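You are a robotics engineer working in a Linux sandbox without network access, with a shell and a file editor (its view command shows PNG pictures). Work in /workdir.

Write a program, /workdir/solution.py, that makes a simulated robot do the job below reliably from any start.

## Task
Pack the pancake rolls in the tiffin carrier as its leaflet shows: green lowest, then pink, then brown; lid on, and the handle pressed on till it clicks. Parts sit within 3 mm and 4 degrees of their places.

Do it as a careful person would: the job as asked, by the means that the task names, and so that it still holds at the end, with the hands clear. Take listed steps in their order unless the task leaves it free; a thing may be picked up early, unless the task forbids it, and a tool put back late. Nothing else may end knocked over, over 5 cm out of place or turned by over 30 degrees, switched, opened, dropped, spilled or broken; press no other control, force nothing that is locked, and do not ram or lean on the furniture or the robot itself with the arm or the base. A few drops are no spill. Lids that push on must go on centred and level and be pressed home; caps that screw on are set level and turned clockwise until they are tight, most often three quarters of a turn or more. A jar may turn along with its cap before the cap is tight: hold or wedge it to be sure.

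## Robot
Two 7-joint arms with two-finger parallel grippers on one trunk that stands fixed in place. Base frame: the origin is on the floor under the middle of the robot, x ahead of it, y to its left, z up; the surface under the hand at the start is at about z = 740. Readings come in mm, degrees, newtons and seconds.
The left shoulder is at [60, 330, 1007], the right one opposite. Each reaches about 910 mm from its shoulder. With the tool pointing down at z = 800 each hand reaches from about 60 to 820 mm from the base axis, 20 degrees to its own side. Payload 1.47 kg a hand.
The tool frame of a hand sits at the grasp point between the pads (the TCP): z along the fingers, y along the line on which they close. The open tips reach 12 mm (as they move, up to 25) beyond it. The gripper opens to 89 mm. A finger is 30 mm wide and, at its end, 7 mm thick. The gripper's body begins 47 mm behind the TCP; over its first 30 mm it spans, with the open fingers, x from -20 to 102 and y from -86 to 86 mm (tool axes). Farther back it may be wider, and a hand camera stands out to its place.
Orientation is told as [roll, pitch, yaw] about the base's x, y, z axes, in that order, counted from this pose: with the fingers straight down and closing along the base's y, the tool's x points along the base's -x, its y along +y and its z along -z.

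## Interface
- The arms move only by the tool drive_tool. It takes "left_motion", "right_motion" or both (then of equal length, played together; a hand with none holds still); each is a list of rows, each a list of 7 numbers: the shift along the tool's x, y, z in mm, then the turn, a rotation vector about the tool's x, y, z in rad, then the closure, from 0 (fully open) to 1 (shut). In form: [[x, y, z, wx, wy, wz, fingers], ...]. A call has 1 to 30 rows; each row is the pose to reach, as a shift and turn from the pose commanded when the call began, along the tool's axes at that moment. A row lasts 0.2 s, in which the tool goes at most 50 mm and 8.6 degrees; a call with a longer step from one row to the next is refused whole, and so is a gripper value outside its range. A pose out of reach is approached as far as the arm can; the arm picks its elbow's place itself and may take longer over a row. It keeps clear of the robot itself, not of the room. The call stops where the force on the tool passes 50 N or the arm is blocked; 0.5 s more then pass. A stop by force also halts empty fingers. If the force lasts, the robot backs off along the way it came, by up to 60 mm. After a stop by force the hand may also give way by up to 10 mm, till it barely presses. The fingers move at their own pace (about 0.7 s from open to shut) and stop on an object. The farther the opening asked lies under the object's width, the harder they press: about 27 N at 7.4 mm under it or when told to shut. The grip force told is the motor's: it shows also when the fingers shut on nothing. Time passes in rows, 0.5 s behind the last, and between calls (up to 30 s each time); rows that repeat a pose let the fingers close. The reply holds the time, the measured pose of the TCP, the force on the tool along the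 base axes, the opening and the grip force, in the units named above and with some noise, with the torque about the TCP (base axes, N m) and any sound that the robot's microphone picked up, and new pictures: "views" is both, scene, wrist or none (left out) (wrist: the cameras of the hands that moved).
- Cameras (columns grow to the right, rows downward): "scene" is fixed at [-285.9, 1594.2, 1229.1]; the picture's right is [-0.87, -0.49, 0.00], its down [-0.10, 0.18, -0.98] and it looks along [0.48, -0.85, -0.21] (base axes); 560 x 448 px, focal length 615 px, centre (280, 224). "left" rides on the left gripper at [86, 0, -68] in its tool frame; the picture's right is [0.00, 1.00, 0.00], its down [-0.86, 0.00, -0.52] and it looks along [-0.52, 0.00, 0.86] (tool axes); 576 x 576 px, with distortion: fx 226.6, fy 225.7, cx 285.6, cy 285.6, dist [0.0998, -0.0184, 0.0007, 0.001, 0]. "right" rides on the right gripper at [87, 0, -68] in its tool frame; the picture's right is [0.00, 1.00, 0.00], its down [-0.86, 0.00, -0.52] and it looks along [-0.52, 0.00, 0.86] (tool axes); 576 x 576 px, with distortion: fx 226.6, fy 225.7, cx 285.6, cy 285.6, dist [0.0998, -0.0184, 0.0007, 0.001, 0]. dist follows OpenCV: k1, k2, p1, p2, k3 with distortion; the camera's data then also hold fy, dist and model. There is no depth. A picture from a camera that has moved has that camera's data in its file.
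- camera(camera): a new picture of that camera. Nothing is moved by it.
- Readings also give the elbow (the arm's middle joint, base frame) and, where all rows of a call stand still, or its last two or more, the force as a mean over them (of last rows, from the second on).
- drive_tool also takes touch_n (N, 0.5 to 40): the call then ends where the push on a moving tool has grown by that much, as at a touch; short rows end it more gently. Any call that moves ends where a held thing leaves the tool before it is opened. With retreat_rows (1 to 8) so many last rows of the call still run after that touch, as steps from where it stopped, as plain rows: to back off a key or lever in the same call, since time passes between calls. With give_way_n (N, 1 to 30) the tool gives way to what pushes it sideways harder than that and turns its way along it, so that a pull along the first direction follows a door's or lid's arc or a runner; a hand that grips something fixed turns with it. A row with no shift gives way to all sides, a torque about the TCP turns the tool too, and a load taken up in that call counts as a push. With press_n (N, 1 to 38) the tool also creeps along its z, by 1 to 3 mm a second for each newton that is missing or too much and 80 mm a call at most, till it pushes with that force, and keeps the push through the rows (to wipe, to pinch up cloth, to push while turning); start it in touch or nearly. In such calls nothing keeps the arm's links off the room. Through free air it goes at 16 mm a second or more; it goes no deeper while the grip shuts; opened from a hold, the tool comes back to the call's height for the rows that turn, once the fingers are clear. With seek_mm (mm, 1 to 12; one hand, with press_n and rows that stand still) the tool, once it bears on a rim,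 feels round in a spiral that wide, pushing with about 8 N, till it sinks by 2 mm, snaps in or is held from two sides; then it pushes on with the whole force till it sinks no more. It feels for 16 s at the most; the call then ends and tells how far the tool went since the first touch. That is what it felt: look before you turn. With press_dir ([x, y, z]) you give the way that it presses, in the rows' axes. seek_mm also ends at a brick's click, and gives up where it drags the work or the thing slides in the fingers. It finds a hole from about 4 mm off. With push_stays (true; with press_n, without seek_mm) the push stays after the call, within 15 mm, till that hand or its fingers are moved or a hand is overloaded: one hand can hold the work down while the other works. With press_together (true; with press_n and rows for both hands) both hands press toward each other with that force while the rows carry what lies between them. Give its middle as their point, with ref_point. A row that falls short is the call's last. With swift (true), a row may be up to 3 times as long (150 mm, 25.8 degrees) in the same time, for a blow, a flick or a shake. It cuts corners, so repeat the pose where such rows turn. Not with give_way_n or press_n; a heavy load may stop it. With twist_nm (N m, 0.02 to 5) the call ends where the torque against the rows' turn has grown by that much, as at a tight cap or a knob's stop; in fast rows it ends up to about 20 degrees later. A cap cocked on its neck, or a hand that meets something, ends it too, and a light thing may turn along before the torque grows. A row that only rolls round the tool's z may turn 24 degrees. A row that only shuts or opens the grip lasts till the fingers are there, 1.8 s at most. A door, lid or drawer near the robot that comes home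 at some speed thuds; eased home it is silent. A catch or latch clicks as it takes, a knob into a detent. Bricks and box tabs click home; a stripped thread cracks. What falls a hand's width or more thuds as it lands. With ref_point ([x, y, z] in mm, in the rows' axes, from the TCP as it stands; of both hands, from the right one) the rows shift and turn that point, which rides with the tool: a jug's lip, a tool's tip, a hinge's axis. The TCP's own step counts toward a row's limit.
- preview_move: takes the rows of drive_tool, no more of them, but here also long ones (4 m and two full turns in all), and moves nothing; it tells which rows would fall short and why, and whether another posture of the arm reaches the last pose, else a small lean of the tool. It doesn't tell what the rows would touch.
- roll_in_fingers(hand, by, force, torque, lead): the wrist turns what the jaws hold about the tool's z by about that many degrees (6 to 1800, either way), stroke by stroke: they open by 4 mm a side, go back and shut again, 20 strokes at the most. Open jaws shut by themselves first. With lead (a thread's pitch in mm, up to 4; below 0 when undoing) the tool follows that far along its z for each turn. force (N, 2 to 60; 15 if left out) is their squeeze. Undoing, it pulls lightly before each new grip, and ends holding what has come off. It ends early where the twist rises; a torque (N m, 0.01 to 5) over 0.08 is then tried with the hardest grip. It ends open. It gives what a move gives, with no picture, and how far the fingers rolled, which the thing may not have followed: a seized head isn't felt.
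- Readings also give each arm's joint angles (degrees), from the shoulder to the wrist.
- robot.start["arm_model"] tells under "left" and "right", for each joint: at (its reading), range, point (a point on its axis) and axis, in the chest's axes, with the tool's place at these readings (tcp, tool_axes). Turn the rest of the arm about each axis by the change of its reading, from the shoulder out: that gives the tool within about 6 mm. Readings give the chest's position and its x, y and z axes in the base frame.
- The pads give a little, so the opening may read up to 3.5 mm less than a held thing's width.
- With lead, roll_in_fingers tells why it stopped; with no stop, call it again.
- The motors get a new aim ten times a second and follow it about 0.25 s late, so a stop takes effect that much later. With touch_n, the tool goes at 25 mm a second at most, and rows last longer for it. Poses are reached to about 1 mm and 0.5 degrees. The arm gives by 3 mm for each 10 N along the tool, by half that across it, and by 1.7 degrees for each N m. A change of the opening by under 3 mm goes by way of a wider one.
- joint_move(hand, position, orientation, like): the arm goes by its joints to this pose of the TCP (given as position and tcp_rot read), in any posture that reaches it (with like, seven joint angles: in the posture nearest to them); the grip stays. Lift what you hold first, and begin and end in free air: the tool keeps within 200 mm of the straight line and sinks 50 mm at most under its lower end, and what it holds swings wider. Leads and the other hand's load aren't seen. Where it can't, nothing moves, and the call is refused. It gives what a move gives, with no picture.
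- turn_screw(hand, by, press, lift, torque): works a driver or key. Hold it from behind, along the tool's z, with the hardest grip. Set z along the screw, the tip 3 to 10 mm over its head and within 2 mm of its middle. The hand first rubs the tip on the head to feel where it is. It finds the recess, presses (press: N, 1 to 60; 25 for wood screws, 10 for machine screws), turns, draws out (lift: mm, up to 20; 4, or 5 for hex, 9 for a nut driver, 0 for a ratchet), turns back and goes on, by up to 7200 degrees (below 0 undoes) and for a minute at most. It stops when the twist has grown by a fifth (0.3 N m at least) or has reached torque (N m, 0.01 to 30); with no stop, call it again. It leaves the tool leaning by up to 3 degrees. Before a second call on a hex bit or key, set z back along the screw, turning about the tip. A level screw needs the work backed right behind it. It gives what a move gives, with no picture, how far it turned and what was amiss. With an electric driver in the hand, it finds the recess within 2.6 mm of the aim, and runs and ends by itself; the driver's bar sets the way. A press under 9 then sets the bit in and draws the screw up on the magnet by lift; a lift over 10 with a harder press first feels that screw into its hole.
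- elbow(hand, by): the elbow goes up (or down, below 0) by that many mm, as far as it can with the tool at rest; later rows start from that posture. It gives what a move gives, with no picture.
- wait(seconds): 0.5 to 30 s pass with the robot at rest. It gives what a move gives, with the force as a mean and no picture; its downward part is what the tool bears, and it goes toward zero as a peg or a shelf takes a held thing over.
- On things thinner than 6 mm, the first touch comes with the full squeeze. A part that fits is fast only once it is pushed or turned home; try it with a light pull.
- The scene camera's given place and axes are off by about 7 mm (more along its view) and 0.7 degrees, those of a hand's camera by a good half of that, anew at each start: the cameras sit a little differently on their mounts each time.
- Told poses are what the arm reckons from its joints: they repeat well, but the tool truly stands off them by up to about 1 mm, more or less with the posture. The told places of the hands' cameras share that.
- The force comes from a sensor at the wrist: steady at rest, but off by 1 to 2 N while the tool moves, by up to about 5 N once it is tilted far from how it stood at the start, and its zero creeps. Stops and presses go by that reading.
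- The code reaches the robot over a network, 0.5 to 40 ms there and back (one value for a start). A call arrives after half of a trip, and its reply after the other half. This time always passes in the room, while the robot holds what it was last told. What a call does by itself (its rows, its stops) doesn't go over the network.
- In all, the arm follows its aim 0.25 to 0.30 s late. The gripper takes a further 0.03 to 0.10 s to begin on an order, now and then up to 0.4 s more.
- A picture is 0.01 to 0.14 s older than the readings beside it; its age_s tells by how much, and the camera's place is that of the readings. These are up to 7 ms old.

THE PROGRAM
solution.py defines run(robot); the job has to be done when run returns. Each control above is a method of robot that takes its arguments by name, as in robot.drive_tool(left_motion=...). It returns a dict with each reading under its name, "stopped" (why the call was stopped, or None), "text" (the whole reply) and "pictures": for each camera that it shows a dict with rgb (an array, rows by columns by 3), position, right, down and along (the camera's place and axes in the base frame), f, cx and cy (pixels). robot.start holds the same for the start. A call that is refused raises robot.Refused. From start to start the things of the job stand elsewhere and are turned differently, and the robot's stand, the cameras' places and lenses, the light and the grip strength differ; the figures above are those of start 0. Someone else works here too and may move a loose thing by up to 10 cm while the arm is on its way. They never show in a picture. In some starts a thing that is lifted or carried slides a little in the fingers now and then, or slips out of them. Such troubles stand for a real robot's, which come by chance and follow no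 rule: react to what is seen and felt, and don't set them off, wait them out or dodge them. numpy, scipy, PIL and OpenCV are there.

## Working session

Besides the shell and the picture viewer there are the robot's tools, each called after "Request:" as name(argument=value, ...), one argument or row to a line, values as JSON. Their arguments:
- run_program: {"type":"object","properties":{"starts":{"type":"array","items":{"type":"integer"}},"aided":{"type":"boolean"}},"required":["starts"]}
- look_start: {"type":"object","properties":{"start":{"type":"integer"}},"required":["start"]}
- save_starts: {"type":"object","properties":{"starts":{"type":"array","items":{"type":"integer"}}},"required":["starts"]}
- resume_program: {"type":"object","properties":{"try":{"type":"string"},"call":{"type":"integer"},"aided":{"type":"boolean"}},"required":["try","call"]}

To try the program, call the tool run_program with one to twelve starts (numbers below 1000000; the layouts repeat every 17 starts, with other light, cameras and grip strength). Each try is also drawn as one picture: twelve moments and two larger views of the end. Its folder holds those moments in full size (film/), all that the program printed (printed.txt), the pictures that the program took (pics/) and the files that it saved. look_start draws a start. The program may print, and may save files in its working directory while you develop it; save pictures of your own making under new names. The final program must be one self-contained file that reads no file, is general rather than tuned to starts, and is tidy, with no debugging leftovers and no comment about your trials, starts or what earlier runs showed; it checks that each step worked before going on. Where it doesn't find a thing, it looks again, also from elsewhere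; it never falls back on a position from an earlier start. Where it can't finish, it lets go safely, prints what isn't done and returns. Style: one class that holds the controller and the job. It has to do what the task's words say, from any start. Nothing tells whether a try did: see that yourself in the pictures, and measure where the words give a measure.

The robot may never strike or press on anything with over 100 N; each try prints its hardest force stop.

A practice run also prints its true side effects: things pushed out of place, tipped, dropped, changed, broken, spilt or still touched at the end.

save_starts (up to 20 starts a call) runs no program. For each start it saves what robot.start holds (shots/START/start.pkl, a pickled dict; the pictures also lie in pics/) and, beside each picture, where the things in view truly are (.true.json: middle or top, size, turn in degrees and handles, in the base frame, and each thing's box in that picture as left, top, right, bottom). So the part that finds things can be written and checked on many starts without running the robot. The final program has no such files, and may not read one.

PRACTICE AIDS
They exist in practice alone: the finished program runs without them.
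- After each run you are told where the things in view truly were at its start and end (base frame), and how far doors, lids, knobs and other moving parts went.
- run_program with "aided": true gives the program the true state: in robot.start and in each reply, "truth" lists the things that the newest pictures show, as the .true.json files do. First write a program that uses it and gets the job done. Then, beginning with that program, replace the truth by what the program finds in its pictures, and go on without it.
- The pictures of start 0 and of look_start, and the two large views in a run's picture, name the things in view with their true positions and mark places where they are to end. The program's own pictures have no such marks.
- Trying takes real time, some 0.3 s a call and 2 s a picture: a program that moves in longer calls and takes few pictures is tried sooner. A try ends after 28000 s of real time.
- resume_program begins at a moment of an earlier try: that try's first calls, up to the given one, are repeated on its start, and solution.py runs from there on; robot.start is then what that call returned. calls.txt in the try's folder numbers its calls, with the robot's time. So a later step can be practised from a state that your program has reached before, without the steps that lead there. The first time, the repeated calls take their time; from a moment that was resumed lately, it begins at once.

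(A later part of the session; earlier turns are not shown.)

```bash
cd /workdir && cat src/60_watch.py src/70_handle.py
```

```text
    # ---------------------------------------------------------------- keeping track of parts

    def survey(self):
        """Calibrates both cameras and finds every part."""
        for self.hand in SIDE:
            self.unwind()
        views = []
        for hand in ("right", "left"):
            self.work_with(hand)
            views += self.calibrate()
            self.learn_table_colour([view for view in views if view.hand == hand])
        self.find_table(views)
        for kind in PARTS:
            poses = self.candidates(kind, views)
            for thing in self.of_kind(kind):
                self.identify(thing, poses, views)

    def look_at(self, points, height=170.0, axes=None, unlike=None):
        """Takes a picture from the handiest pose over the posts that shows the points past the fingers."""
        middle = points.mean(axis=0)
        now = self.coordinates(pose_of(middle, self.tool[:3, :3] if axes is None else axes))
        ahead = bearing(middle - SHOULDER[self.hand])
        turns = [now[3:], *block((now[3], ahead - 50, ahead, ahead + 50), [0], (0, 20, 35, 50))]
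        offsets = block(range(-150, 151, 30), range(-150, 151, 30), [height])
        if unlike:
            offsets = offsets[norm((middle + offsets - unlike.camera[:3, 3])[:, :2], axis=1) > 100]
        options = sorted(itertools.product(turns, offsets),
                         key=lambda option: norm(option[0] - now[3:]) * (3 if self.load else 1) + norm(option[1][:2]))
        best, most = None, -1.0
        for turn, offset in options:
            axes = attitude(*turn)
            tool = pose_of(middle + offset - axes @ CAMERA_IN_TOOL, axes)
            tool = shifted(tool, max(8 - self.headroom(tool), 0) * UP)
            x, y, z = (sight := apply(inv(tool), points) - CAMERA_IN_TOOL).T
            shown = (x < 0.2 * z) & (x > -0.95 * z) & (abs(y) < 0.9 * np.hypot(x, z))
            if self.load and shown.mean() > most + 0.08:
                probes = CAMERA_IN_TOOL + unit(sight)[:, None] * np.arange(30, 180, 3)[:, None]
                shown &= distance_to(SimpleNamespace(kind=self.load.kind, pose=self.in_hand), probes).min(axis=1) > 3
            if shown.mean() > most + 0.08 and self.strain(tool, self.hand) < 0.8 and self.free_room([tool]) > 15:
                best, most = tool, shown.mean()
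                if most > 0.92:
                    break
        if best is None:
            raise RuntimeError("the camera cannot be brought there")
        self.travel(best)
        return self.look()

    def whereabouts(self, thing, last_seen, views):
        """Poses at which a lost part may be. It may also have fallen onto the carrier."""
        top = self.stack[-1]
        if thing is top:
            return self.candidates(thing.kind, views, TABLE_Z if last_seen is None else last_seen[2, 3])
        poses = self.candidates(thing.kind, views)
        if self.frame.pose is not None and (top.kind == "tin" or thing.kind == "tin"):
            floor = (self.seats(thing.kind)[0] @ inv(PARTS[thing.kind].stance))[2, 3]
            poses = [pose for pose in self.candidates(thing.kind, views, floor) if self.in_carrier(pose)] + poses
        return poses

    @staticmethod
    def fallen(kind, poses, view):
        """Poses of a fallen part that have its patch on the same lines of sight as the given ones."""
        eye, patch = view.camera[:3, 3], PARTS[kind].patch[1] * UP
        for pose, fall in itertools.product(poses, PARTS[kind].falls):
            seen, lying = apply(pose, patch) - eye, apply(pose @ fall, patch) - eye
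            yield shifted(pose @ fall, seen * lying[2] / seen[2] - lying)

    def spot(self, thing, place, last_seen):
        """Looks for a part around a place, and gives two views of it if it is there."""
        views, stacked = [self.look_at(place + ring(140, 0, 24), height=340)], among(thing, self.stack)
        poses = self.whereabouts(thing, last_seen, views)
        falls = [] if stacked else self.fallen(thing.kind, poses[:4], views[0])
        if self.identify(thing, poses, views) or self.identify(thing, falls, views, FALLEN):
            with suppress(RuntimeError):
                views.append(self.look_at(apply(thing.pose, PARTS[thing.kind].corners), unlike=views[0]))
            freedom = RESTING if stacked else ROLLED if thing.kind in LAYERS else FALLEN
            if self.recognise(thing, views, freedom, WIDE_SEARCH, enough=0.35):
                self.settle(thing)
                return views
        thing.pose = None
        return None

    def search(self, thing):
        """Looks for a part that is not where it was believed to be: near there first, then all over the table."""
        places = [] if thing.pose is None else [np.r_[thing.pose[:2, 3], TABLE_Z]]
        places += sorted(block((430, 680), (-330, -100, 130, 400), [TABLE_Z]),
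                         key=lambda place: norm(place - (places or [self.tool[:3, 3]])[0]))
        last_seen, thing.pose = thing.pose, None
        for place in places:
            with suppress(RuntimeError):
                if not self.load and place[1] * SIDE[self.hand] < -300:
                    self.work_with(OTHER[self.hand])
                if views := self.spot(thing, place, last_seen):
                    return views
        raise LookupError(f"the {thing.kind} is nowhere to be seen")

    def take_stock(self):
        """Looks for each part of the job whose place is not known."""
        for thing in self.things:
            if thing.pose is None and (thing is self.frame or PARTS[thing.kind].openings):
                self.search(thing)

    def settle(self, thing):
        """Puts a part that was measured to lie about flat on the table or a tray exactly so."""
        rest = self.floor_under(thing.pose[:3, 3]) + PARTS[thing.kind].stance[2, 3]
        if max(abs(thing.pose[2, 3] - rest), np.radians(tilt_of(thing.pose)) * PARTS[thing.kind].radius) < 2.5:
            thing.pose = pose_of(np.r_[thing.pose[:2, 3], rest], yaw=yaw_of(thing.pose))

    def still_there(self, thing, view):
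        """False if a view ought to show a part and does not."""
        believed = thing.pose
        there = self.share_visible(thing, view) < 0.3 or self.confirm(thing, [view], enough=0.25)
        there, thing.pose = there and gap(believed, thing.pose)[0] < 8, believed
        return there

    def missing_near(self, thing, view):
        """The loose parts around a part that a view shows to have gone."""
        return [other for other in self.others(thing) if PARTS[other.kind].openings
                and not self.in_carrier(other.pose) and gap(other.pose, thing.pose)[0] < 230
                and self.share_visible(other, view) > 0.6 and not self.still_there(other, view)]

    def follow_carrier(self, views):
        """Refines the carrier's pose by its top part and its posts, and tells whether the views show it there."""
        top, before = self.stack[-1], self.stack[-1].pose
        if not self.confirm(top, views, freedom=(4, 4, 1, 0.3, 0.3, 3)):
            return False
        top.pose = upright(top.pose)
        if top is not self.unchecked:
            for thing in self.stack[:-1] + self.packed_rolls:
                thing.pose = top.pose @ inv(upright(before)) @ thing.pose
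        if top.kind in ("tin", "lid"):
            self.confirm(self.frame, views, (3, 3, 0.2, 0.02, 0.02, 1), (7, 5, 3, 2, 2), enough=0.35)
        return True

    def drift(self):
        """How far the carrier's top part is off the frame's axis."""
        return (self.stack[-1].pose - self.frame.pose)[:3, 3] * [1, 1, 0]

    def locate_carrier(self, axes=None):
        """Gives views from where the carrier shows well. If it has been moved, it is found anew."""
        top, before = self.stack[-1], self.stack[-1].pose
        height = PARTS[top.kind].skin[:, 2].max() if top is not self.frame else 0
        views = [self.look_at(apply(before, ring(85, height, 24)), axes=axes)]
        if self.follow_carrier(views):
            return views
        carrier = [(thing, inv(before) @ thing.pose) for thing in self.others(self.load) if self.in_carrier(thing.pose)]
        for thing, _ in carrier:
            thing.pose = before if thing is top else None
        found = before
        try:
            views = self.search(top)
            found = pose_of(top.pose[:3, 3], yaw=yaw_of(before) + wrap(yaw_of(top.pose) - yaw_of(before), 180))
        finally:
            for thing, relative in carrier:
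                thing.pose = found @ relative
        if top.kind == "lid":
            self.best_turn(self.frame, views)
        raise RuntimeError("the carrier has been moved")

    def holds(self, thing, force=0.25):
        """Whether the fingers press on something as wide as a part. A light force is read several times."""
        forces = [self.reading("grip_force")]
        while len(forces) < 4 and np.mean(forces) < force + 0.5:
            self.drive([self.tool])
            forces.append(self.reading("grip_force"))
        return 2.5 < self.reading("grip_width") < PARTS[thing.kind].openings[2] + 3.5 and np.mean(forces) > force

    def check_load(self, view):
        """Measures how the load sits in the fingers. If it has left them, it is looked for."""
        load, held = self.load, self.holds(self.load)
        freedom = PINCHED if load.kind in LAYERS else LOOSE
        if self.confirm(load, [view], freedom, (24, 16, 10, 6, 4, 3, 2), enough=0.3 if held else 0.45):
            if load.kind == "tin":
                self.best_turn(load, [view], within=12, step=0.5)
            self.in_hand = inv(view.tool) @ load.pose
        elif not held:
            self.load = None
            self.search(load)
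            if load.kind in ("tin", "lid") and self.in_carrier(load.pose):
                self.stack.append(load)
                self.unchecked = load
            if load.kind in LAYERS:
                self.tumbled, load.pinch = [load] * 2, FIRM_PINCH
            raise RuntimeError(f"the {load.kind} has left the hand")

    # ---------------------------------------------------------------- choosing grips

    def seats(self, kind, bed=0):
        """The poses in which a part sits right on the top of the carrier."""
        top = self.stack[-1].pose
        if kind in LAYERS:
            return [top @ pose_of([BED_PITCH * bed, 0, TIN_FLOOR + ROLL_MIDDLE], yaw=yaw) for yaw in (90, -90)]
        if kind == "lid":
            return [top @ pose_of((TIN_HEIGHT - LID_PLUG) * UP, yaw=yaw) for yaw in range(0, 360, 45)]
        height = POST_HEIGHT - SOCKET_DEPTH if kind == "handle" else BASE_HEIGHT + TIN_HEIGHT * (len(self.stack) - 1)
        return [upright(self.frame.pose) @ pose_of(height * UP, yaw=yaw) for yaw in (0, 180)]

    def way_down(self, kind, seat):
        """A part's pose before it goes down to its seat, and where it is let go."""
        inward = (self.stack[-1].pose[:3, 3] - seat[:3, 3]) * [1, 1, 0]
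        if not self.in_carrier(seat):
            return shifted(seat, 50 * UP), shifted(seat, 2 * UP)
        if kind in LAYERS:
            return shifted(seat, 50 * UP + 0.28 * inward), shifted(seat, 10 * UP + 0.043 * inward)
        return shifted(seat, (self.frame.pose[2, 3] + POST_HEIGHT + 14 - seat[2, 3]) * UP), seat

    def difficulty(self, hand, tools, opening, thing, room_wanted):
        """How tight and how strained it is for a hand to pass these poses; infinite if it cannot."""
        strain = max(self.strain(tool, hand) for tool in tools)
        if strain > 1:
            return np.inf
        points = self.hand_points(tools, hand, opening)
        points[:, 2] += (self.floor_under(tools[0][:3, 3]) + 5 - points[:, 2]).clip(0, 8)
        room = self.room_for(points, thing)
        return np.inf if room < 0.1 else strain ** 2 + 4 * np.exp(-room / room_wanted)

    def repeats(self, hand, tool):
        """How often a hand has already gone for about this pose."""
        return sum(norm((tool - tried)[:3, 3]) < 25 and gap(tool, tried)[1] < 20 for tried in self.attempts[hand])

    def taking(self, thing, hand, grip):
        """The difficulty of taking a part. It grows with each earlier attempt of the same sort."""
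        tool = thing.pose @ grip
        tools = [tool, backed_off(tool, 20), backed_off(tool, HOVER), shifted(tool, HOVER * UP)]
        return self.repeats(hand, tool) + self.difficulty(hand, tools, self.opening_for(thing), thing, 2.0)

    def opening_for(self, thing):
        """How wide the fingers go round a part: only just wide enough where it lies in the carrier."""
        return PARTS[thing.kind].openings[3 if self.in_carrier(thing.pose) else 0]

    def in_carrier(self, pose):
        return norm((pose - self.frame.pose)[:2, 3]) < POST_RADIUS - 15

    def setting(self, thing, hand, grip, seat):
        """The difficulty of setting a part on a seat."""
        above, down = (pose @ grip for pose in self.way_down(thing.kind, seat))
        tools = [down, shifted(down, (above - down)[:3, 3] / 3), above, backed_off(down, RETREAT)]
        return self.difficulty(hand, tools, np.mean(PARTS[thing.kind].openings[2:]), thing, 1.5)

    def takes(self, thing, cramped=False):
        """The cost, hand and grip of each way to take a part, the easiest first."""
        ways = itertools.product(SIDE, grips(thing.kind, cramped or self.in_carrier(thing.pose)))
        return sorted([(awkward + self.taking(thing, hand, grip), hand, grip) for hand, (grip, awkward) in ways],
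                      key=lambda take: take[0])

    def best_grip(self, thing, seats, cramped=False):
        """The cost, hand and grip of the easiest way to take a part to one of the seats."""
        best = (np.inf, None, None)
        for cost, hand, grip in self.takes(thing, cramped):
            if cost >= best[0]:
                break
            cost += min(self.setting(thing, hand, grip, seat) for seat in seats)
            if cost < best[0]:
                best = (cost, hand, grip)
        return best

    def free_seats(self, thing):
        """Poses for a part on the roomiest spots of the table, the best first."""
        def room(points):
            return np.min([distance_to(other, points) - 30 * (other is self.frame) for other in self.others(thing)], 0)

        bands = [block(range(370, 601, 10), range(y, y + 121, 10), [TABLE_Z]) for y in (-190, -60, 70)]
        scores = [room(band + 9 * UP).clip(None, 110) - norm(band[:, :2] - [470, 0], axis=1) / 8 for band in bands]
        places = [bands[index][scores[index].argmax()] for index in np.argsort(-np.max(scores, axis=1))]
        model = PARTS[thing.kind]
        stances = [model.stance] + [fall for fall in model.falls if tilt_of(fall) > 45]
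        seats = [pose_of(place, yaw=yaw_of(self.frame.pose) + yaw) @ stance
                 for stance in stances for place in places for yaw in (90, -90, 45, -45, 135, -135, 0, 180)]
        return [seat for seat in seats if room(apply(seat, model.skin)).min() > 10] or seats[:8]

    # ---------------------------------------------------------------- taking and setting down

    def pick_up(self, thing, hand, grip, errand):
        """Takes a part, after a last look at it from right above. The errand is what is to be done with it."""
        self.work_with(hand)
        self.opening[hand] = self.opening_for(thing)
        self.attempts[hand].append(thing.pose @ grip)
        self.travel(backed_off(thing.pose @ grip, HOVER))
        believed, above, view = thing.pose, self.tool, self.look()
        seen = self.recognise(thing, [view], RESTING, WIDE_SEARCH, enough=0.45)
        missing = self.missing_near(thing, view) if seen else [thing]
        for other in missing:
            self.search(other)
        if missing or max(gap(believed, thing.pose)) > 10:
            raise RuntimeError(f"something has been moved at the {thing.kind}")
        self.settle(thing)
        tool = thing.pose @ grip
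        if self.move(backed_off(tool, 35), tool, step=5, touch_n=3) and gap(self.tool, tool)[0] > 3:
            self.move(above)
            raise RuntimeError(f"the fingers met something beside the {thing.kind}")
        if not self.close_on(thing):
            self.move(above)
            self.search(thing)
            raise RuntimeError(f"the fingers missed the {thing.kind}")
        self.load, self.in_hand, self.errands = thing, inv(grip), [errand] * 3
        self.carry(self.way_down(thing.kind, thing.pose)[0], step=12)

    def close_on(self, thing):
        """Tells whether the fingers get hold of a part. A soft roll is pinched no narrower than it takes."""
        soft = thing.kind in LAYERS
        for narrower in (0, 0.7, 1.4, 2.1) if soft else (0,):
            self.set_opening(PARTS[thing.kind].openings[1] - narrower, rest=2 if soft else 1)
            if self.holds(thing, force=thing.pinch * (1 - narrower / 3)):
                return True
            self.set_opening(self.opening_for(thing))
        return False

    def carry(self, *poses, **options):
        """Moves the load straight through poses of its own, and tells why it stopped short, if it did."""
        return self.move(*(pose @ inv(self.in_hand) for pose in poses), **options)

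    def lower(self, pose, beyond, force):
        """Lowers the load to a pose and slowly a little beyond. Gives how far over the pose it comes to rest."""
        if not self.carry(shifted(pose, 8 * UP), step=5, touch_n=4):
            self.carry(shifted(pose, -beyond * UP), step=1.5, touch_n=force)
        return self.load.pose[2, 3] - pose[2, 3]

    def let_go(self, seat):
        """Opens the fingers just enough, and draws them back along themselves."""
        load, self.load = self.load, None
        load.pose = seat
        self.set_opening(PARTS[load.kind].openings[3])
        self.move(backed_off(self.tool, RETREAT), step=10)

    def put_aside(self):
        """Sets the load down on a free spot of the table, in the handiest pose to which there is a way."""
        self.check_load(self.look())
        seats, grip = self.free_seats(self.load), inv(self.in_hand)
        costs = [self.setting(self.load, self.hand, grip, seat) + rank / 6 for rank, seat in enumerate(seats)]
        for rank in np.argsort(costs)[:np.isfinite(costs).sum()]:
            with suppress(RuntimeError):
                self.travel(self.way_down(self.load.kind, seats[rank])[0] @ grip)
                self.lower(seats[rank], beyond=0 if self.load.kind in LAYERS else 3, force=2)
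                self.let_go(seats[rank])
                return
        raise RuntimeError(f"there is no room for the {self.load.kind}")

    def bring_over(self, bed=0):
        """Brings the load over its seat, looks at both once more, and gives the seat."""
        def chosen_seat():
            cost = partial(self.setting, self.load, self.hand, inv(self.in_hand))
            seat = min(self.seats(kind, bed), key=cost)
            if cost(seat) == np.inf:
                self.errands.clear()
                raise RuntimeError(f"the {kind} needs another grip")
            return seat

        kind = self.load.kind
        self.check_load(self.look())
        views = self.locate_carrier((chosen_seat() @ inv(self.in_hand))[:3, :3])
        planned = chosen_seat()
        self.travel(self.way_down(kind, planned)[0] @ inv(self.in_hand))
        view = self.look()
        self.check_load(view)
        if not (self.still_there(self.stack[-1], view) and self.follow_carrier([view, *views])):
            raise RuntimeError("the carrier has been moved")
        return min(self.seats(kind, bed), key=lambda seat: gap(seat, planned)[1])

    def leave_on_carrier(self, seat):
        self.unchecked = self.load
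        self.stack.append(self.load)
        self.let_go(seat)

    def lay_roll(self, bed):
        """Lowers a roll into a bed as far as the fingers fit."""
        seat = self.bring_over(bed)
        above, down = self.way_down(self.load.kind, seat)
        fingers = apply(down @ inv(self.in_hand), hand_shape(round(PARTS[self.load.kind].openings[3])).points)
        fingers = fingers[fingers[:, 2] < seat[2, 3] + 11]
        sink = next((sink for sink in np.arange(9.5, 0, -0.5)
                     if distance_to(self.stack[-1], fingers - sink * UP).min(initial=9) > 0.4), 0)
        down = shifted(down, -sink * UP)
        if self.carry(above, down, step=4, touch_n=2) and gap(self.load.pose, down)[0] > 4:
            self.carry(above, step=10)
            raise RuntimeError("the roll met something on its way into the tin")
        self.let_go(seat)

    def thread_tin(self):
        """Lowers a tin with its lugs over the posts. Where a lug lands on a post, it tries beside that."""
        seat = self.bring_over()
        above = self.way_down("tin", seat)[0]
        tips = shifted(seat, (self.frame.pose[2, 3] + POST_HEIGHT - LUG_HEIGHT - seat[2, 3]) * UP)
        self.carry(above, step=5)
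        for slide in (0, 1.5, -1.5, 3, -3):
            if self.lower(tips @ pose_of([slide, 0, 0]), beyond=20, force=3) < -17:
                break
            self.carry(shifted(self.load.pose, 8 * UP), step=5)
        if self.load.pose[2, 3] > tips[2, 3] - 17 or self.lower(seat @ pose_of([slide, 0, 0]), beyond=3, force=3) > 8:
            self.carry(above, step=10, touch_n=8)
            raise RuntimeError("the tin did not go down the posts")
        self.leave_on_carrier(seat)

    def set_lid(self):
        seat = self.bring_over()
        above = self.way_down("lid", seat)[0]
        self.carry(above, step=5)
        if self.lower(seat, beyond=5, force=6) > 3:
            self.carry(above, step=10)
            raise RuntimeError("the lid did not go home")
        self.leave_on_carrier(seat)

    def press_handle(self):
        """Feels the handle's sockets onto the posts, presses till they click, and tries them with a light pull."""
        seat = self.bring_over()
        above = self.way_down("handle", seat)[0]
        self.sounds.clear()
        self.carry(above, step=5)
        if self.lower(shifted(seat, SOCKET_DEPTH * UP), beyond=8, force=3) > -4:
            self.drive([self.tool] * 5, press_n=8, press_dir=(-self.tool[2, :3]).tolist(), seek_mm=5)
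        self.carry(shifted(self.load.pose, (seat[2, 3] - 8 - self.load.pose[2, 3]) * UP), step=1, touch_n=14)
        fast = self.carry(shifted(self.load.pose, 28 * UP), step=1, touch_n=3)
        if not fast or self.load.pose[2, 3] > seat[2, 3] + (5 if self.sounds else 1):
            raise RuntimeError("the handle did not click")
        self.leave_on_carrier(seat)
```

```bash
cd /workdir && cat src/75_adjust.py src/80_job.py; cat dev.py
```

```text
    # ---------------------------------------------------------------- putting parts right

    def hover(self, hand, tool, opening, thing):
        """Brings a hand to a pose over a part, and tells whether that is still there."""
        self.work_with(hand)
        self.opening[hand] = opening
        self.travel(tool)
        return self.still_there(thing, self.look())

    def centre_top(self):
        """Shifts the top tin or the lid, within its play, onto the frame's axis."""
        top = self.stack[-1]
        cost, hand, grip = self.takes(top)[0]
        if cost == np.inf:
            raise RuntimeError(f"no hand gets at the {top.kind}")
        tool, seat = top.pose @ grip, shifted(top.pose, -self.drift())
        self.attempts[hand].append(tool)
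        if not self.hover(hand, backed_off(tool, HOVER), self.opening_for(top), top):
            raise RuntimeError("the carrier has been moved")
        if not self.move(tool, step=5, touch_n=3) and self.close_on(top):
            self.load, self.in_hand = top, inv(grip)
            self.carry(shifted(top.pose, 2 * UP), shifted(seat, 2 * UP), seat, step=1, touch_n=4)
            self.let_go(seat)
        self.move(backed_off(tool, HOVER), step=10)

    def ease_roll(self, roll, bed):
        """Rests the fingertips astride a roll that lies a little off its seat, and slides it there."""
        def just_over(grip):
            fingers = np.vstack(hand_shape(ASTRIDE_OPENING).fingers)
            tools = (backed_off(roll.pose @ grip, distance) for distance in np.arange(0, HOVER, 0.5))
            return next(shifted(tool, UP) for tool in tools if distance_to(roll, apply(tool, fingers)).min() > 0)

        def cost(way):
            hand, tool, release = way
            coming = [shifted(tool, -4 * UP), backed_off(tool, 20), backed_off(tool, HOVER)]
            before, after = (self.difficulty(hand, tools, release, roll, 2.0) for tools in (coming, [slide @ tool]))
            return 2 * norm(tool[:2, 2]) + before + min(after, 5) - 0.6 * release

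        seat = min(self.seats(roll.kind, bed), key=lambda seat: gap(seat, roll.pose)[1])
        slide = shifted(seat, (roll.pose - seat)[2, 3] * UP - self.drift() / 2) @ inv(upright(roll.pose))
        releases = np.linspace(ASTRIDE_OPENING, self.opening_for(roll), 3)
        ways = itertools.product(SIDE, [just_over(grip) for grip, _ in grips(roll.kind)], releases)
        hand, tool, release = way = min(ways, key=cost)
        if cost(way) == np.inf:
            raise RuntimeError(f"no hand gets at the {roll.kind}")
        if not self.hover(hand, backed_off(tool, HOVER), ASTRIDE_OPENING, roll):
            raise RuntimeError("the carrier has been moved")
        if not self.move(tool, step=3, touch_n=2.5) and self.press_lightly(force=2, depth=9):
            self.move(slide @ self.tool, step=0.6)
        self.set_opening(release)
        self.move(shifted(self.tool, 4 * UP), backed_off(tool, HOVER), step=10)

    def stroke(self, roll, strokes):
        """Draws the shut fingertips past a roll by the handiest of the strokes. Tells whether one has room."""
        def plan(hand, sign, x, y, z, azimuth, lean, tilt):
            axes = attitude(yaw_of(ground) + azimuth, lean, tilt)
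            tips = np.vstack(hand_shape(0).fingers[:2]) @ axes.T
            first = pose_of(apply(ground, [x * sign, y * sign, z]) - [*tips.mean(axis=0)[:2], tips[:, 2].min()], axes)
            way = ground[:3, :3] @ strokes.way * sign
            cost = self.difficulty(hand, [first, shifted(first, HOVER * UP)], 0, None, 2.0)
            if cost == np.inf or self.room_for(np.vstack([core + unit(way) * far for far in (18, 35)]), *rolls) < 7:
                return np.inf, hand, first, way
            tools = [shifted(first, strokes.rise * UP + way * share) for share in (0.33, 0.67, 1)]
            cost += self.difficulty(hand, tools, 0, roll, 3.0) + self.repeats(hand, first) + 2 * norm(axes[:2, 2])
            return cost + 3 * unit(way) @ unit((self.frame.pose - ground)[:3, 3]), hand, first, way

        ground = pose_of(np.r_[roll.pose[:2, 3], self.floor_under(roll.pose[:3, 3])], yaw=yaw_of(roll.pose))
        core = apply(ground, block(range(-24, 25, 8), [0], [ROLL_MIDDLE]))
        rolls = [thing for thing in self.things if thing.kind in LAYERS]
        plans = [plan(hand, sign, *start) for hand in SIDE for sign in (1, -1) for start in strokes.starts]
        cost, hand, first, way = min(plans, key=lambda plan: plan[0])
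        if cost == np.inf:
            return False
        self.attempts[hand].append(first)
        if not self.hover(hand, shifted(first, HOVER * UP), 0, roll):
            self.search(roll)
            raise RuntimeError(f"the {roll.kind} has been moved")
        drop = ground[2, 3] - self.floor_under(first[:3, 3])
        clear = not self.move(shifted(first, bool(strokes.rise) * (3 - drop) * UP), step=5, touch_n=3)
        if clear and strokes.rise:
            clear = self.press_lightly(force=1, depth=9)
            self.move(shifted(self.tool, (drop + strokes.rise) * UP), step=10)
        if clear:
            self.move(shifted(self.tool, way), step=3, touch_n=5)
        self.move(shifted(self.tool, 30 * UP), step=10)
        self.search(roll)
        return True

    def press_lightly(self, force, depth):
        """Goes down step by step, reading the force at rest, and tells whether that has grown so much."""
        start, pushes = self.tool, []
        for down in np.arange(0, depth, 0.6):
            self.drive([shifted(start, -down * UP)] * 3)
            pushes.append(self.reading("ft_force")[2])
            if pushes[-1] - pushes[0] > force:
                return True
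        return False

    # ---------------------------------------------------------------- the job

    def loose(self, kind):
        """The parts of a kind that are not packed yet."""
        return [thing for thing in self.of_kind(kind) if not among(thing, self.stack + self.packed_rolls)]

    def move_aside(self, thing):
        """Takes a part to lay it on a free spot. A roll with no room for the fingers is pushed clear first."""
        cost, hand, grip = self.best_grip(thing, self.free_seats(thing), cramped=True)
        if cost < np.inf:
            self.pick_up(thing, hand, grip, self.put_aside)
        elif thing.kind not in LAYERS or not self.stroke(thing, PUSHING):
            raise LookupError(f"no hand can take the {thing.kind}")

    def lay_flat(self):
        """Strokes a fallen roll, which may lie on its side. With no room for that and a try left, it is moved."""
        roll = self.tumbled.pop()
        if self.stroke(roll, FLATTENING):
            self.tumbled.clear()
        elif self.tumbled:
            with suppress(LookupError):
                self.move_aside(roll)

    def fetch(self, thing, plan, errand):
        """Picks a part up as planned. Where no grip would get it to its seat, it is laid elsewhere first."""
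        cost, hand, grip = plan
        if cost < np.inf:
            self.pick_up(thing, hand, grip, errand)
        else:
            self.move_aside(thing)

    def hemmed_in(self):
        """A loose part that would be hard to take once all the tins are stacked beside it, if there is one."""
        near = [thing for thing in self.others() if thing.kind in (*LAYERS, "handle")
                and not self.in_carrier(thing.pose) and gap(thing.pose, self.frame.pose)[0] < 220]
        heights = BASE_HEIGHT + TIN_HEIGHT * np.arange(len(LAYERS))
        self.things += [SimpleNamespace(kind="tin", pose=shifted(self.frame.pose, height * UP)) for height in heights]
        hard = next((thing for thing in near if self.takes(thing)[0][0] > 4), None)
        del self.things[-len(heights):]
        return hard

    def misfit(self, thing, seats):
        """How far a part is off the nearest of the seats, as a share of what the task allows."""
        seat = min(seats, key=lambda seat: gap(thing.pose, seat)[1])
        angle = tilt_of(thing.pose) if thing.kind == "lid" else gap(thing.pose, seat)[1]
        return max(norm((thing.pose - seat)[:2, 3]) / 3, angle / 4)

    def add_part(self, kind):
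        """Tells whether a tin, the lid or the handle is seen to be on. If not, one is fetched."""
        if self.unchecked:
            thing, self.unchecked = self.stack.pop(), None
            if kind == "handle" or self.misfit(thing, self.seats(kind)) < 1.1:
                self.stack.append(thing)
                return True
        thing = min(self.loose(kind), key=lambda thing: (
            not self.in_carrier(thing.pose), tilt_of(thing.pose) < 5, norm(thing.pose[:2, 3])))
        if kind == "tin" and (neighbour := self.hemmed_in()):
            self.move_aside(neighbour)
        else:
            errand = {"tin": self.thread_tin, "lid": self.set_lid, "handle": self.press_handle}[kind]
            self.fetch(thing, self.best_grip(thing, self.seats(kind)), errand)
        return False

    def bedded(self, colour, views):
        """The rolls that views show in the top tin, each with its misfit and its nearest bed."""
        found = []
        for roll in [roll for roll in self.loose(colour) if self.in_carrier(roll.pose)]:
            seen = self.confirm(roll, views)
            misfit, bed = min((self.misfit(roll, self.seats(colour, bed)), bed) for bed in BEDS)
            if seen and misfit < 6:
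                found.append((roll, misfit, bed))
            else:
                self.search(roll)
        return found

    def fetch_roll(self, rolls, beds):
        """Fetches a roll for the first of the beds, chosen so that the others are easy to fill with the rest."""
        def cost(order):
            return not self.in_carrier(rolls[order[0]].pose), sum(min(plans[pair][0], 30) for pair in zip(order, beds))

        plans = {(index, bed): self.best_grip(roll, self.seats(roll.kind, bed))
                 for index, roll in enumerate(rolls) for bed in beds}
        first = min(itertools.permutations(range(len(rolls))), key=cost)[0]
        self.fetch(rolls[first], plans[first, beds[0]], partial(self.lay_roll, beds[0]))

    def add_rolls(self, colour, views):
        """Tells whether three rolls are seen to lie right in the top tin. If not, one is eased or fetched."""
        right = {}
        for roll, misfit, bed in self.bedded(colour, views):
            centred = [shifted(seat, -self.drift()) for seat in self.seats(colour, bed)]
            if max(misfit, self.misfit(roll, centred)) > 0.8 and self.eased.count((colour, bed)) < 4:
                self.eased.append((colour, bed))
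                self.ease_roll(roll, bed)
                return False
            if misfit < 1:
                right[bed] = roll
        beds = [bed for bed in BEDS if bed not in right]
        if not beds:
            self.packed_rolls += right.values()
        elif 0 in right:
            self.move_aside(right[0])
        else:
            self.fetch_roll([roll for roll in self.loose(colour) if not among(roll, right.values())], beds)
        return not beds

    def advance(self, kind):
        """Looks at the carrier, and tells whether a step of the leaflet is done. If not, its next piece is begun."""
        views, level = self.locate_carrier(), len(self.stack)
        off_centre = norm(self.drift()) > DRIFT_ALLOWED.get(self.stack[-1].kind, np.inf)
        if off_centre and not self.unchecked and self.eased.count(level) < 5:
            self.eased.append(level)
            self.centre_top()
            return False
        return self.add_rolls(kind, views) if kind in LAYERS else self.add_part(kind)

    def complete(self, kind):
        """Works at one step of the leaflet till it is seen to be done."""
        for _ in range(40):
            try:
                self.take_stock()
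                if self.load:
                    errand = self.errands.pop() if self.errands else self.put_aside
                    errand()
                elif self.tumbled:
                    self.lay_flat()
                elif self.advance(kind):
                    return
            except (RuntimeError, self.robot.Refused) as mishap:
                print(f"Once more: {mishap}.")
        raise LookupError("too many attempts went wrong")

    def withdraw(self):
        """Sets down what the hand still holds, on a free spot or else right where it is, and clears the hand."""
        troubles = (RuntimeError, LookupError, self.robot.Refused)
        with suppress(*troubles):
            if self.load:
                self.put_aside()
        with suppress(*troubles):
            if self.load:
                self.lower(shifted(self.load.pose, (TABLE_Z - self.load.pose[2, 3]) * UP), beyond=0, force=2)
                self.let_go(self.load.pose)
            self.park()

    def pack(self):
        steps = [kind for colour in LAYERS for kind in ("tin", colour)] + ["lid", "handle"]
        try:
            self.survey()
            while steps:
                self.complete(steps[0])
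                steps.pop(0)
            print("The carrier is packed.")
        except (RuntimeError, LookupError, self.robot.Refused) as reason:
            print(f"Not done: {', '.join(steps)} ({reason}).")
        self.withdraw()


def run(robot):
    TiffinPacker(robot).pack()


# ---- development hooks
import pickle, time, traceback, builtins, os
np.set_printoptions(precision=1, suppress=True, linewidth=200)
_N={'carrier frame':'frame','enamel tin':'tin','enamel lid':'lid','carrier handle':'handle','green pancake roll':'green','pink pancake roll':'pink','brown pancake roll':'brown'}
_LOG=open('log.txt','w'); _REC=[]; _SUM=[]
def _log(*a): print(*a,file=_LOG,flush=True)
class _Robot:
    def __init__(s,r): s.r=r; s.start=r.start; s.Refused=r.Refused; s.n=0; s.truth=[]; s.ey=0; s.t=0
    def __getattr__(s,name):
        def call(**k):
            s.n+=1; d=getattr(s.r,name)(**k); s.t=d.get('time',s.t)
            if name=='camera': s.truth=d.get('truth') or []; return d
            h=k.get('hand') or ('left' if 'left_motion' in k else 'right'); s.ey=min(s.ey,d['right_elbow'][1]) if s.n>5 else 0
            ex=[l[:110] for l in d['text'].splitlines() if not l.startswith(('left_','right_','left joints','right joints','chest','time','truth'))]
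            _log('     #%d t%.0f %s %s'%(s.n,s.t,name[:5],h[0]),len(k.get(h+'_motion',[])),{a:b for a,b in k.items() if 'motion' not in a and a!='hand'} or '',np.array(d[h+'_position']),np.array(d[h+'_tcp_rot']),'F',np.array(d[h+'_ft_force']),'w',d[h+'_grip_width'],d[h+'_grip_force'],'J',np.array(d[h+'_joint angles']).astype(int),ex or '')
            return d
        return call
def _err(p,th):
    c=[t for t in p.robot.truth if _N.get(t['name'])==th.kind]
    if not c or th.pose is None: return ''
    mid=apply(th.pose,[0,0,{'tin':22.5,'lid':18,'handle':34.3,'frame':90}.get(th.kind,0)])
    t=min(c,key=lambda t:norm(t['centre']-mid))
    return 'err %s yaw %.1f tilt %.1f/%s'%(mid-t['centre'],0 if th.kind=='lid' else wrap(yaw_of(th.pose)-t['yaw'],180),tilt_of(th.pose),t['tilt'])
def _state(p):
    T=p.robot.truth; f=[t for t in T if t['name']=='carrier frame']
    if not f: return ''
    F=pose_of([*f[0]['centre'][:2],0],yaw=f[0]['yaw'])
    return 'frame %s %d '%(f[0]['centre'][:2],f[0]['yaw'])+' '.join('%s(%.1f,%.1f,%d|%d,%d)'%(_N[t['name']][:2],*apply(inv(F),t['centre']),0 if 'lid' in t['name'] else wrap(t['yaw']-f[0]['yaw'],90),t['tilt']) for t in sorted(T,key=lambda t:t['centre'][2]) if t['name'] in _N and t is not f[0] and norm(apply(inv(F),t['centre'])[:2])<75)
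class Dev(TiffinPacker):
    def look(p):
        v=super().look(); v.n=p.robot.n
        _REC.append(dict(view=SimpleNamespace(**{k:x for k,x in vars(v).items() if k not in('rgb','free')}),truth=p.robot.truth,things=[(t.kind,t.pose) for t in p.things],load=next((i for i,t in enumerate(p.things) if t is p.load),None),mount=p.mount,colour=p.table_colour,corner=p.corner))
        _log('   #%d LOOK'%v.n,_state(p)); return v
    def fit(p,th,views,*a,**k):
        b=th.pose; r=super().fit(th,views,*a,**k)
        if p.quiet is not None: p.quiet.append(float(r)); return r
        _log('   fit',th.kind,[v.n for v in views],'sup %.2f'%r,th.pose[:3,3],'%.1f'%yaw_of(th.pose),'moved %.1f %.1f'%gap(b,th.pose),_err(p,th) if views[0].n==_REC[-1]['view'].n else ''); return r
    def still_there(p,th,v):
        p.quiet=[]; r=super().still_there(th,v); q=p.quiet; p.quiet=None
        if q and (not r or max(q)<.5): _log('   still_there',th.kind,r,np.round(q,2).tolist())
        return r
    quiet=None
    def centre_log(p): _log('   drift',apply(inv(p.frame.pose),p.stack[-1].pose[:3,3]))
    def follow_carrier(p,views):
        r=super().follow_carrier(views); p.centre_log(); return r
    def misfit(p,th,seats):
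        r=super().misfit(th,seats)
        if r<5: _log('   misfit',th.kind,'%.2f'%r,apply(inv(p.stack[-1].pose),th.pose[:3,3]))
        return r
def _trace(name):
    f=getattr(TiffinPacker,name)
    def g(p,*a,**k):
        _log('>',name,*[getattr(x,'kind',x if isinstance(x,(str,int,float)) else '') for x in a],p.coordinates(a[0].pose@a[2]) if name=='pick_up' else '')
        try: return f(p,*a,**k)
        except Exception as e:
            if not hasattr(e,'seen'): e.seen=1; _log('!!',name,repr(e)); _SUM.append('#%d %s'%(p.robot.n,str(e)[:70]))
            raise
    setattr(Dev,name,g)
for _n in 'survey complete add_part add_rolls pick_up search locate_carrier check_load put_aside lay_roll thread_tin set_lid press_handle let_go move_aside ease_roll lay_flat stroke centre_top'.split():
    if hasattr(TiffinPacker,_n): _trace(_n)
def run(robot):
    p=Dev(_Robot(robot)); t0=time.process_time()
    try:
        p.pack()
        if 'extra' in globals(): extra(p)
    except Exception: _log(traceback.format_exc()); print(traceback.format_exc()[-600:])
    p.robot.camera(camera='scene'); _log('END',_state(p),_SUM,'calls',p.robot.n,'pics',len(_REC),'t',p.robot.t,'cpu %.0f'%(time.process_time()-t0),'elbow',p.robot.ey)
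    pickle.dump(_REC,open('rec.pkl','wb'))
```

```bash
cd /workdir && cat x6.py; cat gt3.py; cat gf.py; cat ed.py; cat ls.sh lq.sh; ls; ls -d runs/* tries/* 2>/dev/null | tail -30
```

```text
def _rows(p,openings,mv=0):
    p.state=p.robot.drive_tool(**{p.hand+'_motion':[[mv*(i+1),0,0,0,0,0,1-o/89] for i,o in enumerate(openings)]}); p.opening[p.hand]=openings[-1]
    return p.state['stopped']
def _pack(p):
    p.survey()
    S={'F':(36,26.0,8,0),'G':(29.2,25.6,8,0),'H':(28.4,25.0,8,0),'I':(28,24.4,8,.3),'J':(28,24.4,1,0),'K':(28,24.4,1,1.),'M':(28,23.4,8,0),'N':(36,25.6,8,0),'O':(26.5,24.4,8,0)}
    rolls=sorted([t for t in p.things if t.kind in LAYERS and t.pose is not None],key=lambda t:-t.pose[1,3])
    k=int(abs(p.robot.start['left_position'][0]*10))
    for i,roll in enumerate(rolls):
        name=list(S)[(i+k)%9]; pre,tg,n,mv=S[name]
        def close_on(th):
            out=[]; rd=lambda: '%.1f/%.1f'%(p.reading('grip_width'),p.reading('grip_force'))
            for j in range(8):
                _rows(p,[pre]*3); t=p.state['time']
                st=_rows(p,[tg]*n,mv*(-1)**j); s=rd()+('!' if st else '')+'(%.1f)'%(p.state['time']-t)
                if n==1: p.state=p.robot.wait(seconds=1.5); s+=rd()+('!' if p.state['stopped'] else '')
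                out.append(s)
            _rows(p,[36]*2)
            _log('RES',name,S[name],' '.join(out)); p.move(backed_off(p.tool,60)); raise RuntimeError('done')
        p.close_on=close_on
        c,h,g=p.takes(roll)[0]
        try:
            if c<9: p.pick_up(roll,h,g,None)
        except RuntimeError: pass
    p.park()
Dev.pack=_pack
"""closing sequences on rolls"""
import re,sys,glob,numpy as np
for run in sorted(glob.glob('runs/'+sys.argv[1])):
    L=open(run+'/log.txt').read().split('\n'); out=[]
    for i,l in enumerate(L):
        m=re.match(r'> pick_up (green|pink|brown) (\w)\w+\s+\[([^]]*)\]',l)
        if not m: continue
        c=np.array(m[3].split(),float); seq=[]; seen=False
        for k in L[i+1:]:
            if 'LOOK' in k:
                if seen: break
                seen=True
            g=re.search(r'#(\d+) t\d+ drive \w (\d+) .* w ([\d.]+) ([\d.]+)',k)
            if g and seen and float(g[3])<28 and g[2]!='1': seq.append('%s/%s%s'%(g[3],g[4],'!' if 'left the tool' in k else ''))
        if len(sys.argv)>2 or len(seq)>2 or '!' in ''.join(seq): out.append('%s%s(%d,%d|%d,%d) %s'%(m[1][:2],m[2],*c[:2],*c[4:].round(),' '.join(seq)))
    if out: print(run[5:],'; '.join(out))
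"""Mean grip force and width for each carry of a roll; X = lost."""
import re,glob,sys,numpy as np
for d in sorted(glob.glob('runs/'+sys.argv[1])):
    o=[]; cur=None; prev=[]
    for l in open(d+'/log.txt'):
        m=re.match(r' +#(\d+) t\d+ (?:drive|elbow) (\w).* w (\S+) (\S+)',l)
        if m:
            x=(int(m[1]),m[2],float(m[3]),float(m[4])); prev=prev[-1:]+[x]
            if cur is not None: cur.append(x)
        if l.startswith('> pick_up'): kind=l.split()[2]
        if l.startswith(('> lay_roll','> put_aside')) and cur is None and kind in('green','pink','brown'): cur=list(prev)
        if cur and (l.startswith('> let_go') or l.startswith('> search '+kind)):
            f=[c[3] for c in cur]; o.append('%s%s%.1f/%.1f'%(kind[0],cur[0][1],np.mean([c[2] for c in cur]),np.mean(f)) if 'let_go' in l else 'X#%d%s%s[%s]'%(cur[0][0],kind[0],cur[0][1],' '.join('%.1f'%x for x in f[:7]))); cur=None
    print(d[9:],*o)
def sub(f,*pairs):
    import glob
    f=glob.glob(f'/workdir/src/{f}*')[0]; s=open(f).read()
    for a,b in zip(pairs[::2],pairs[1::2]):
        assert s.count(a)==1,(f,s.count(a),a)
        s=s.replace(a,b)
    open(f,'w').write(s)
def meth(f,name,new):
    import glob,re
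    f=glob.glob(f'/workdir/src/{f}*')[0]; s=open(f).read()
    m=re.search(r'(    @\w+\n)?    def '+name+r'\(.*?(?=\n    def |\n    @|\n    # ---|\n\ndef |\Z)',s,re.S); assert m,name
    open(f,'w').write(s[:m.start()]+new.lstrip('\n')+s[m.end()+(0 if new else 1):])
#!/bin/bash
sed -n $2,$3p /workdir/runs/$1/log.txt | sed -E "s/ J \[[^]]*\]//; s/ +/ /g; s/\[ /[/g; s/ drive//; s/\{'touch_n': ([0-9.]+)\}/{\1}/; s/\['stopped in row ([0-9]+)[^:]*: (.{25}).*/STOP\1 \2/" | uniq | cut -c1-${4:-150}
#!/bin/bash
# quiet log: no LOOK state, only fits with decent support
/workdir/lf.sh $1 $2 $3 400 | sed -E 's/LOOK .*/LOOK/' | grep -v "sup 0\.[0-3]\|fit frame" | cut -c1-${4:-140}
ba.py
base.py
calib.py
clr.py
collect.py
crop.py
dev.py
dev_build.py
e1.py
e2.py
ed.py
exp.py
extra.py
fin.py
fin2.py
geo.py
gf.py
gm.py
gs.py
gs2.py
gs3.py
gt.py
gt2.py
gt3.py
he0_left.npy
he0_right.npy
hf.py
kin.py
kin2.py
lab.py
lf.sh
lg.sh
log.txt
lq.sh
ls.sh
lying.py
meas.py
mont.py
pics
plansim.py
plansim2.py
ps3.py
rep.py
resume.py
runs
shots
show.py
solution.py
src
src_042
src_045
st.py
start0
survey.py
t1.py
t10.py
t11.py
t12.py
t13.py
t14.py
t15.py
t16.py
t17.py
t18.py
t19.py
t2.py
t20.py
t21.py
t22.py
t3.py
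t4.py
t5.py
t6.py
t7.py
t8.py
t9.py
x1.py
x2.py
x3.py
x4.py
x5.py
x6.py
runs/045_start55
runs/045_start57
runs/045_start59
runs/045_start60
runs/045_start63
runs/045_start65
runs/045_start66
runs/045_start67
runs/046_start3
runs/046_start50
runs/046_start60
runs/046_start9
runs/047_start50
runs/047_start55
runs/047_start60
runs/047_start67
runs/047_start68
runs/047_start69
runs/047_start70
runs/047_start73
runs/047_start75
runs/047_start78
runs/047_start79
runs/047_start84
runs/048_start67
runs/048_start68
runs/049_start60
runs/049_start67
runs/049_start68
runs/049_start73
```

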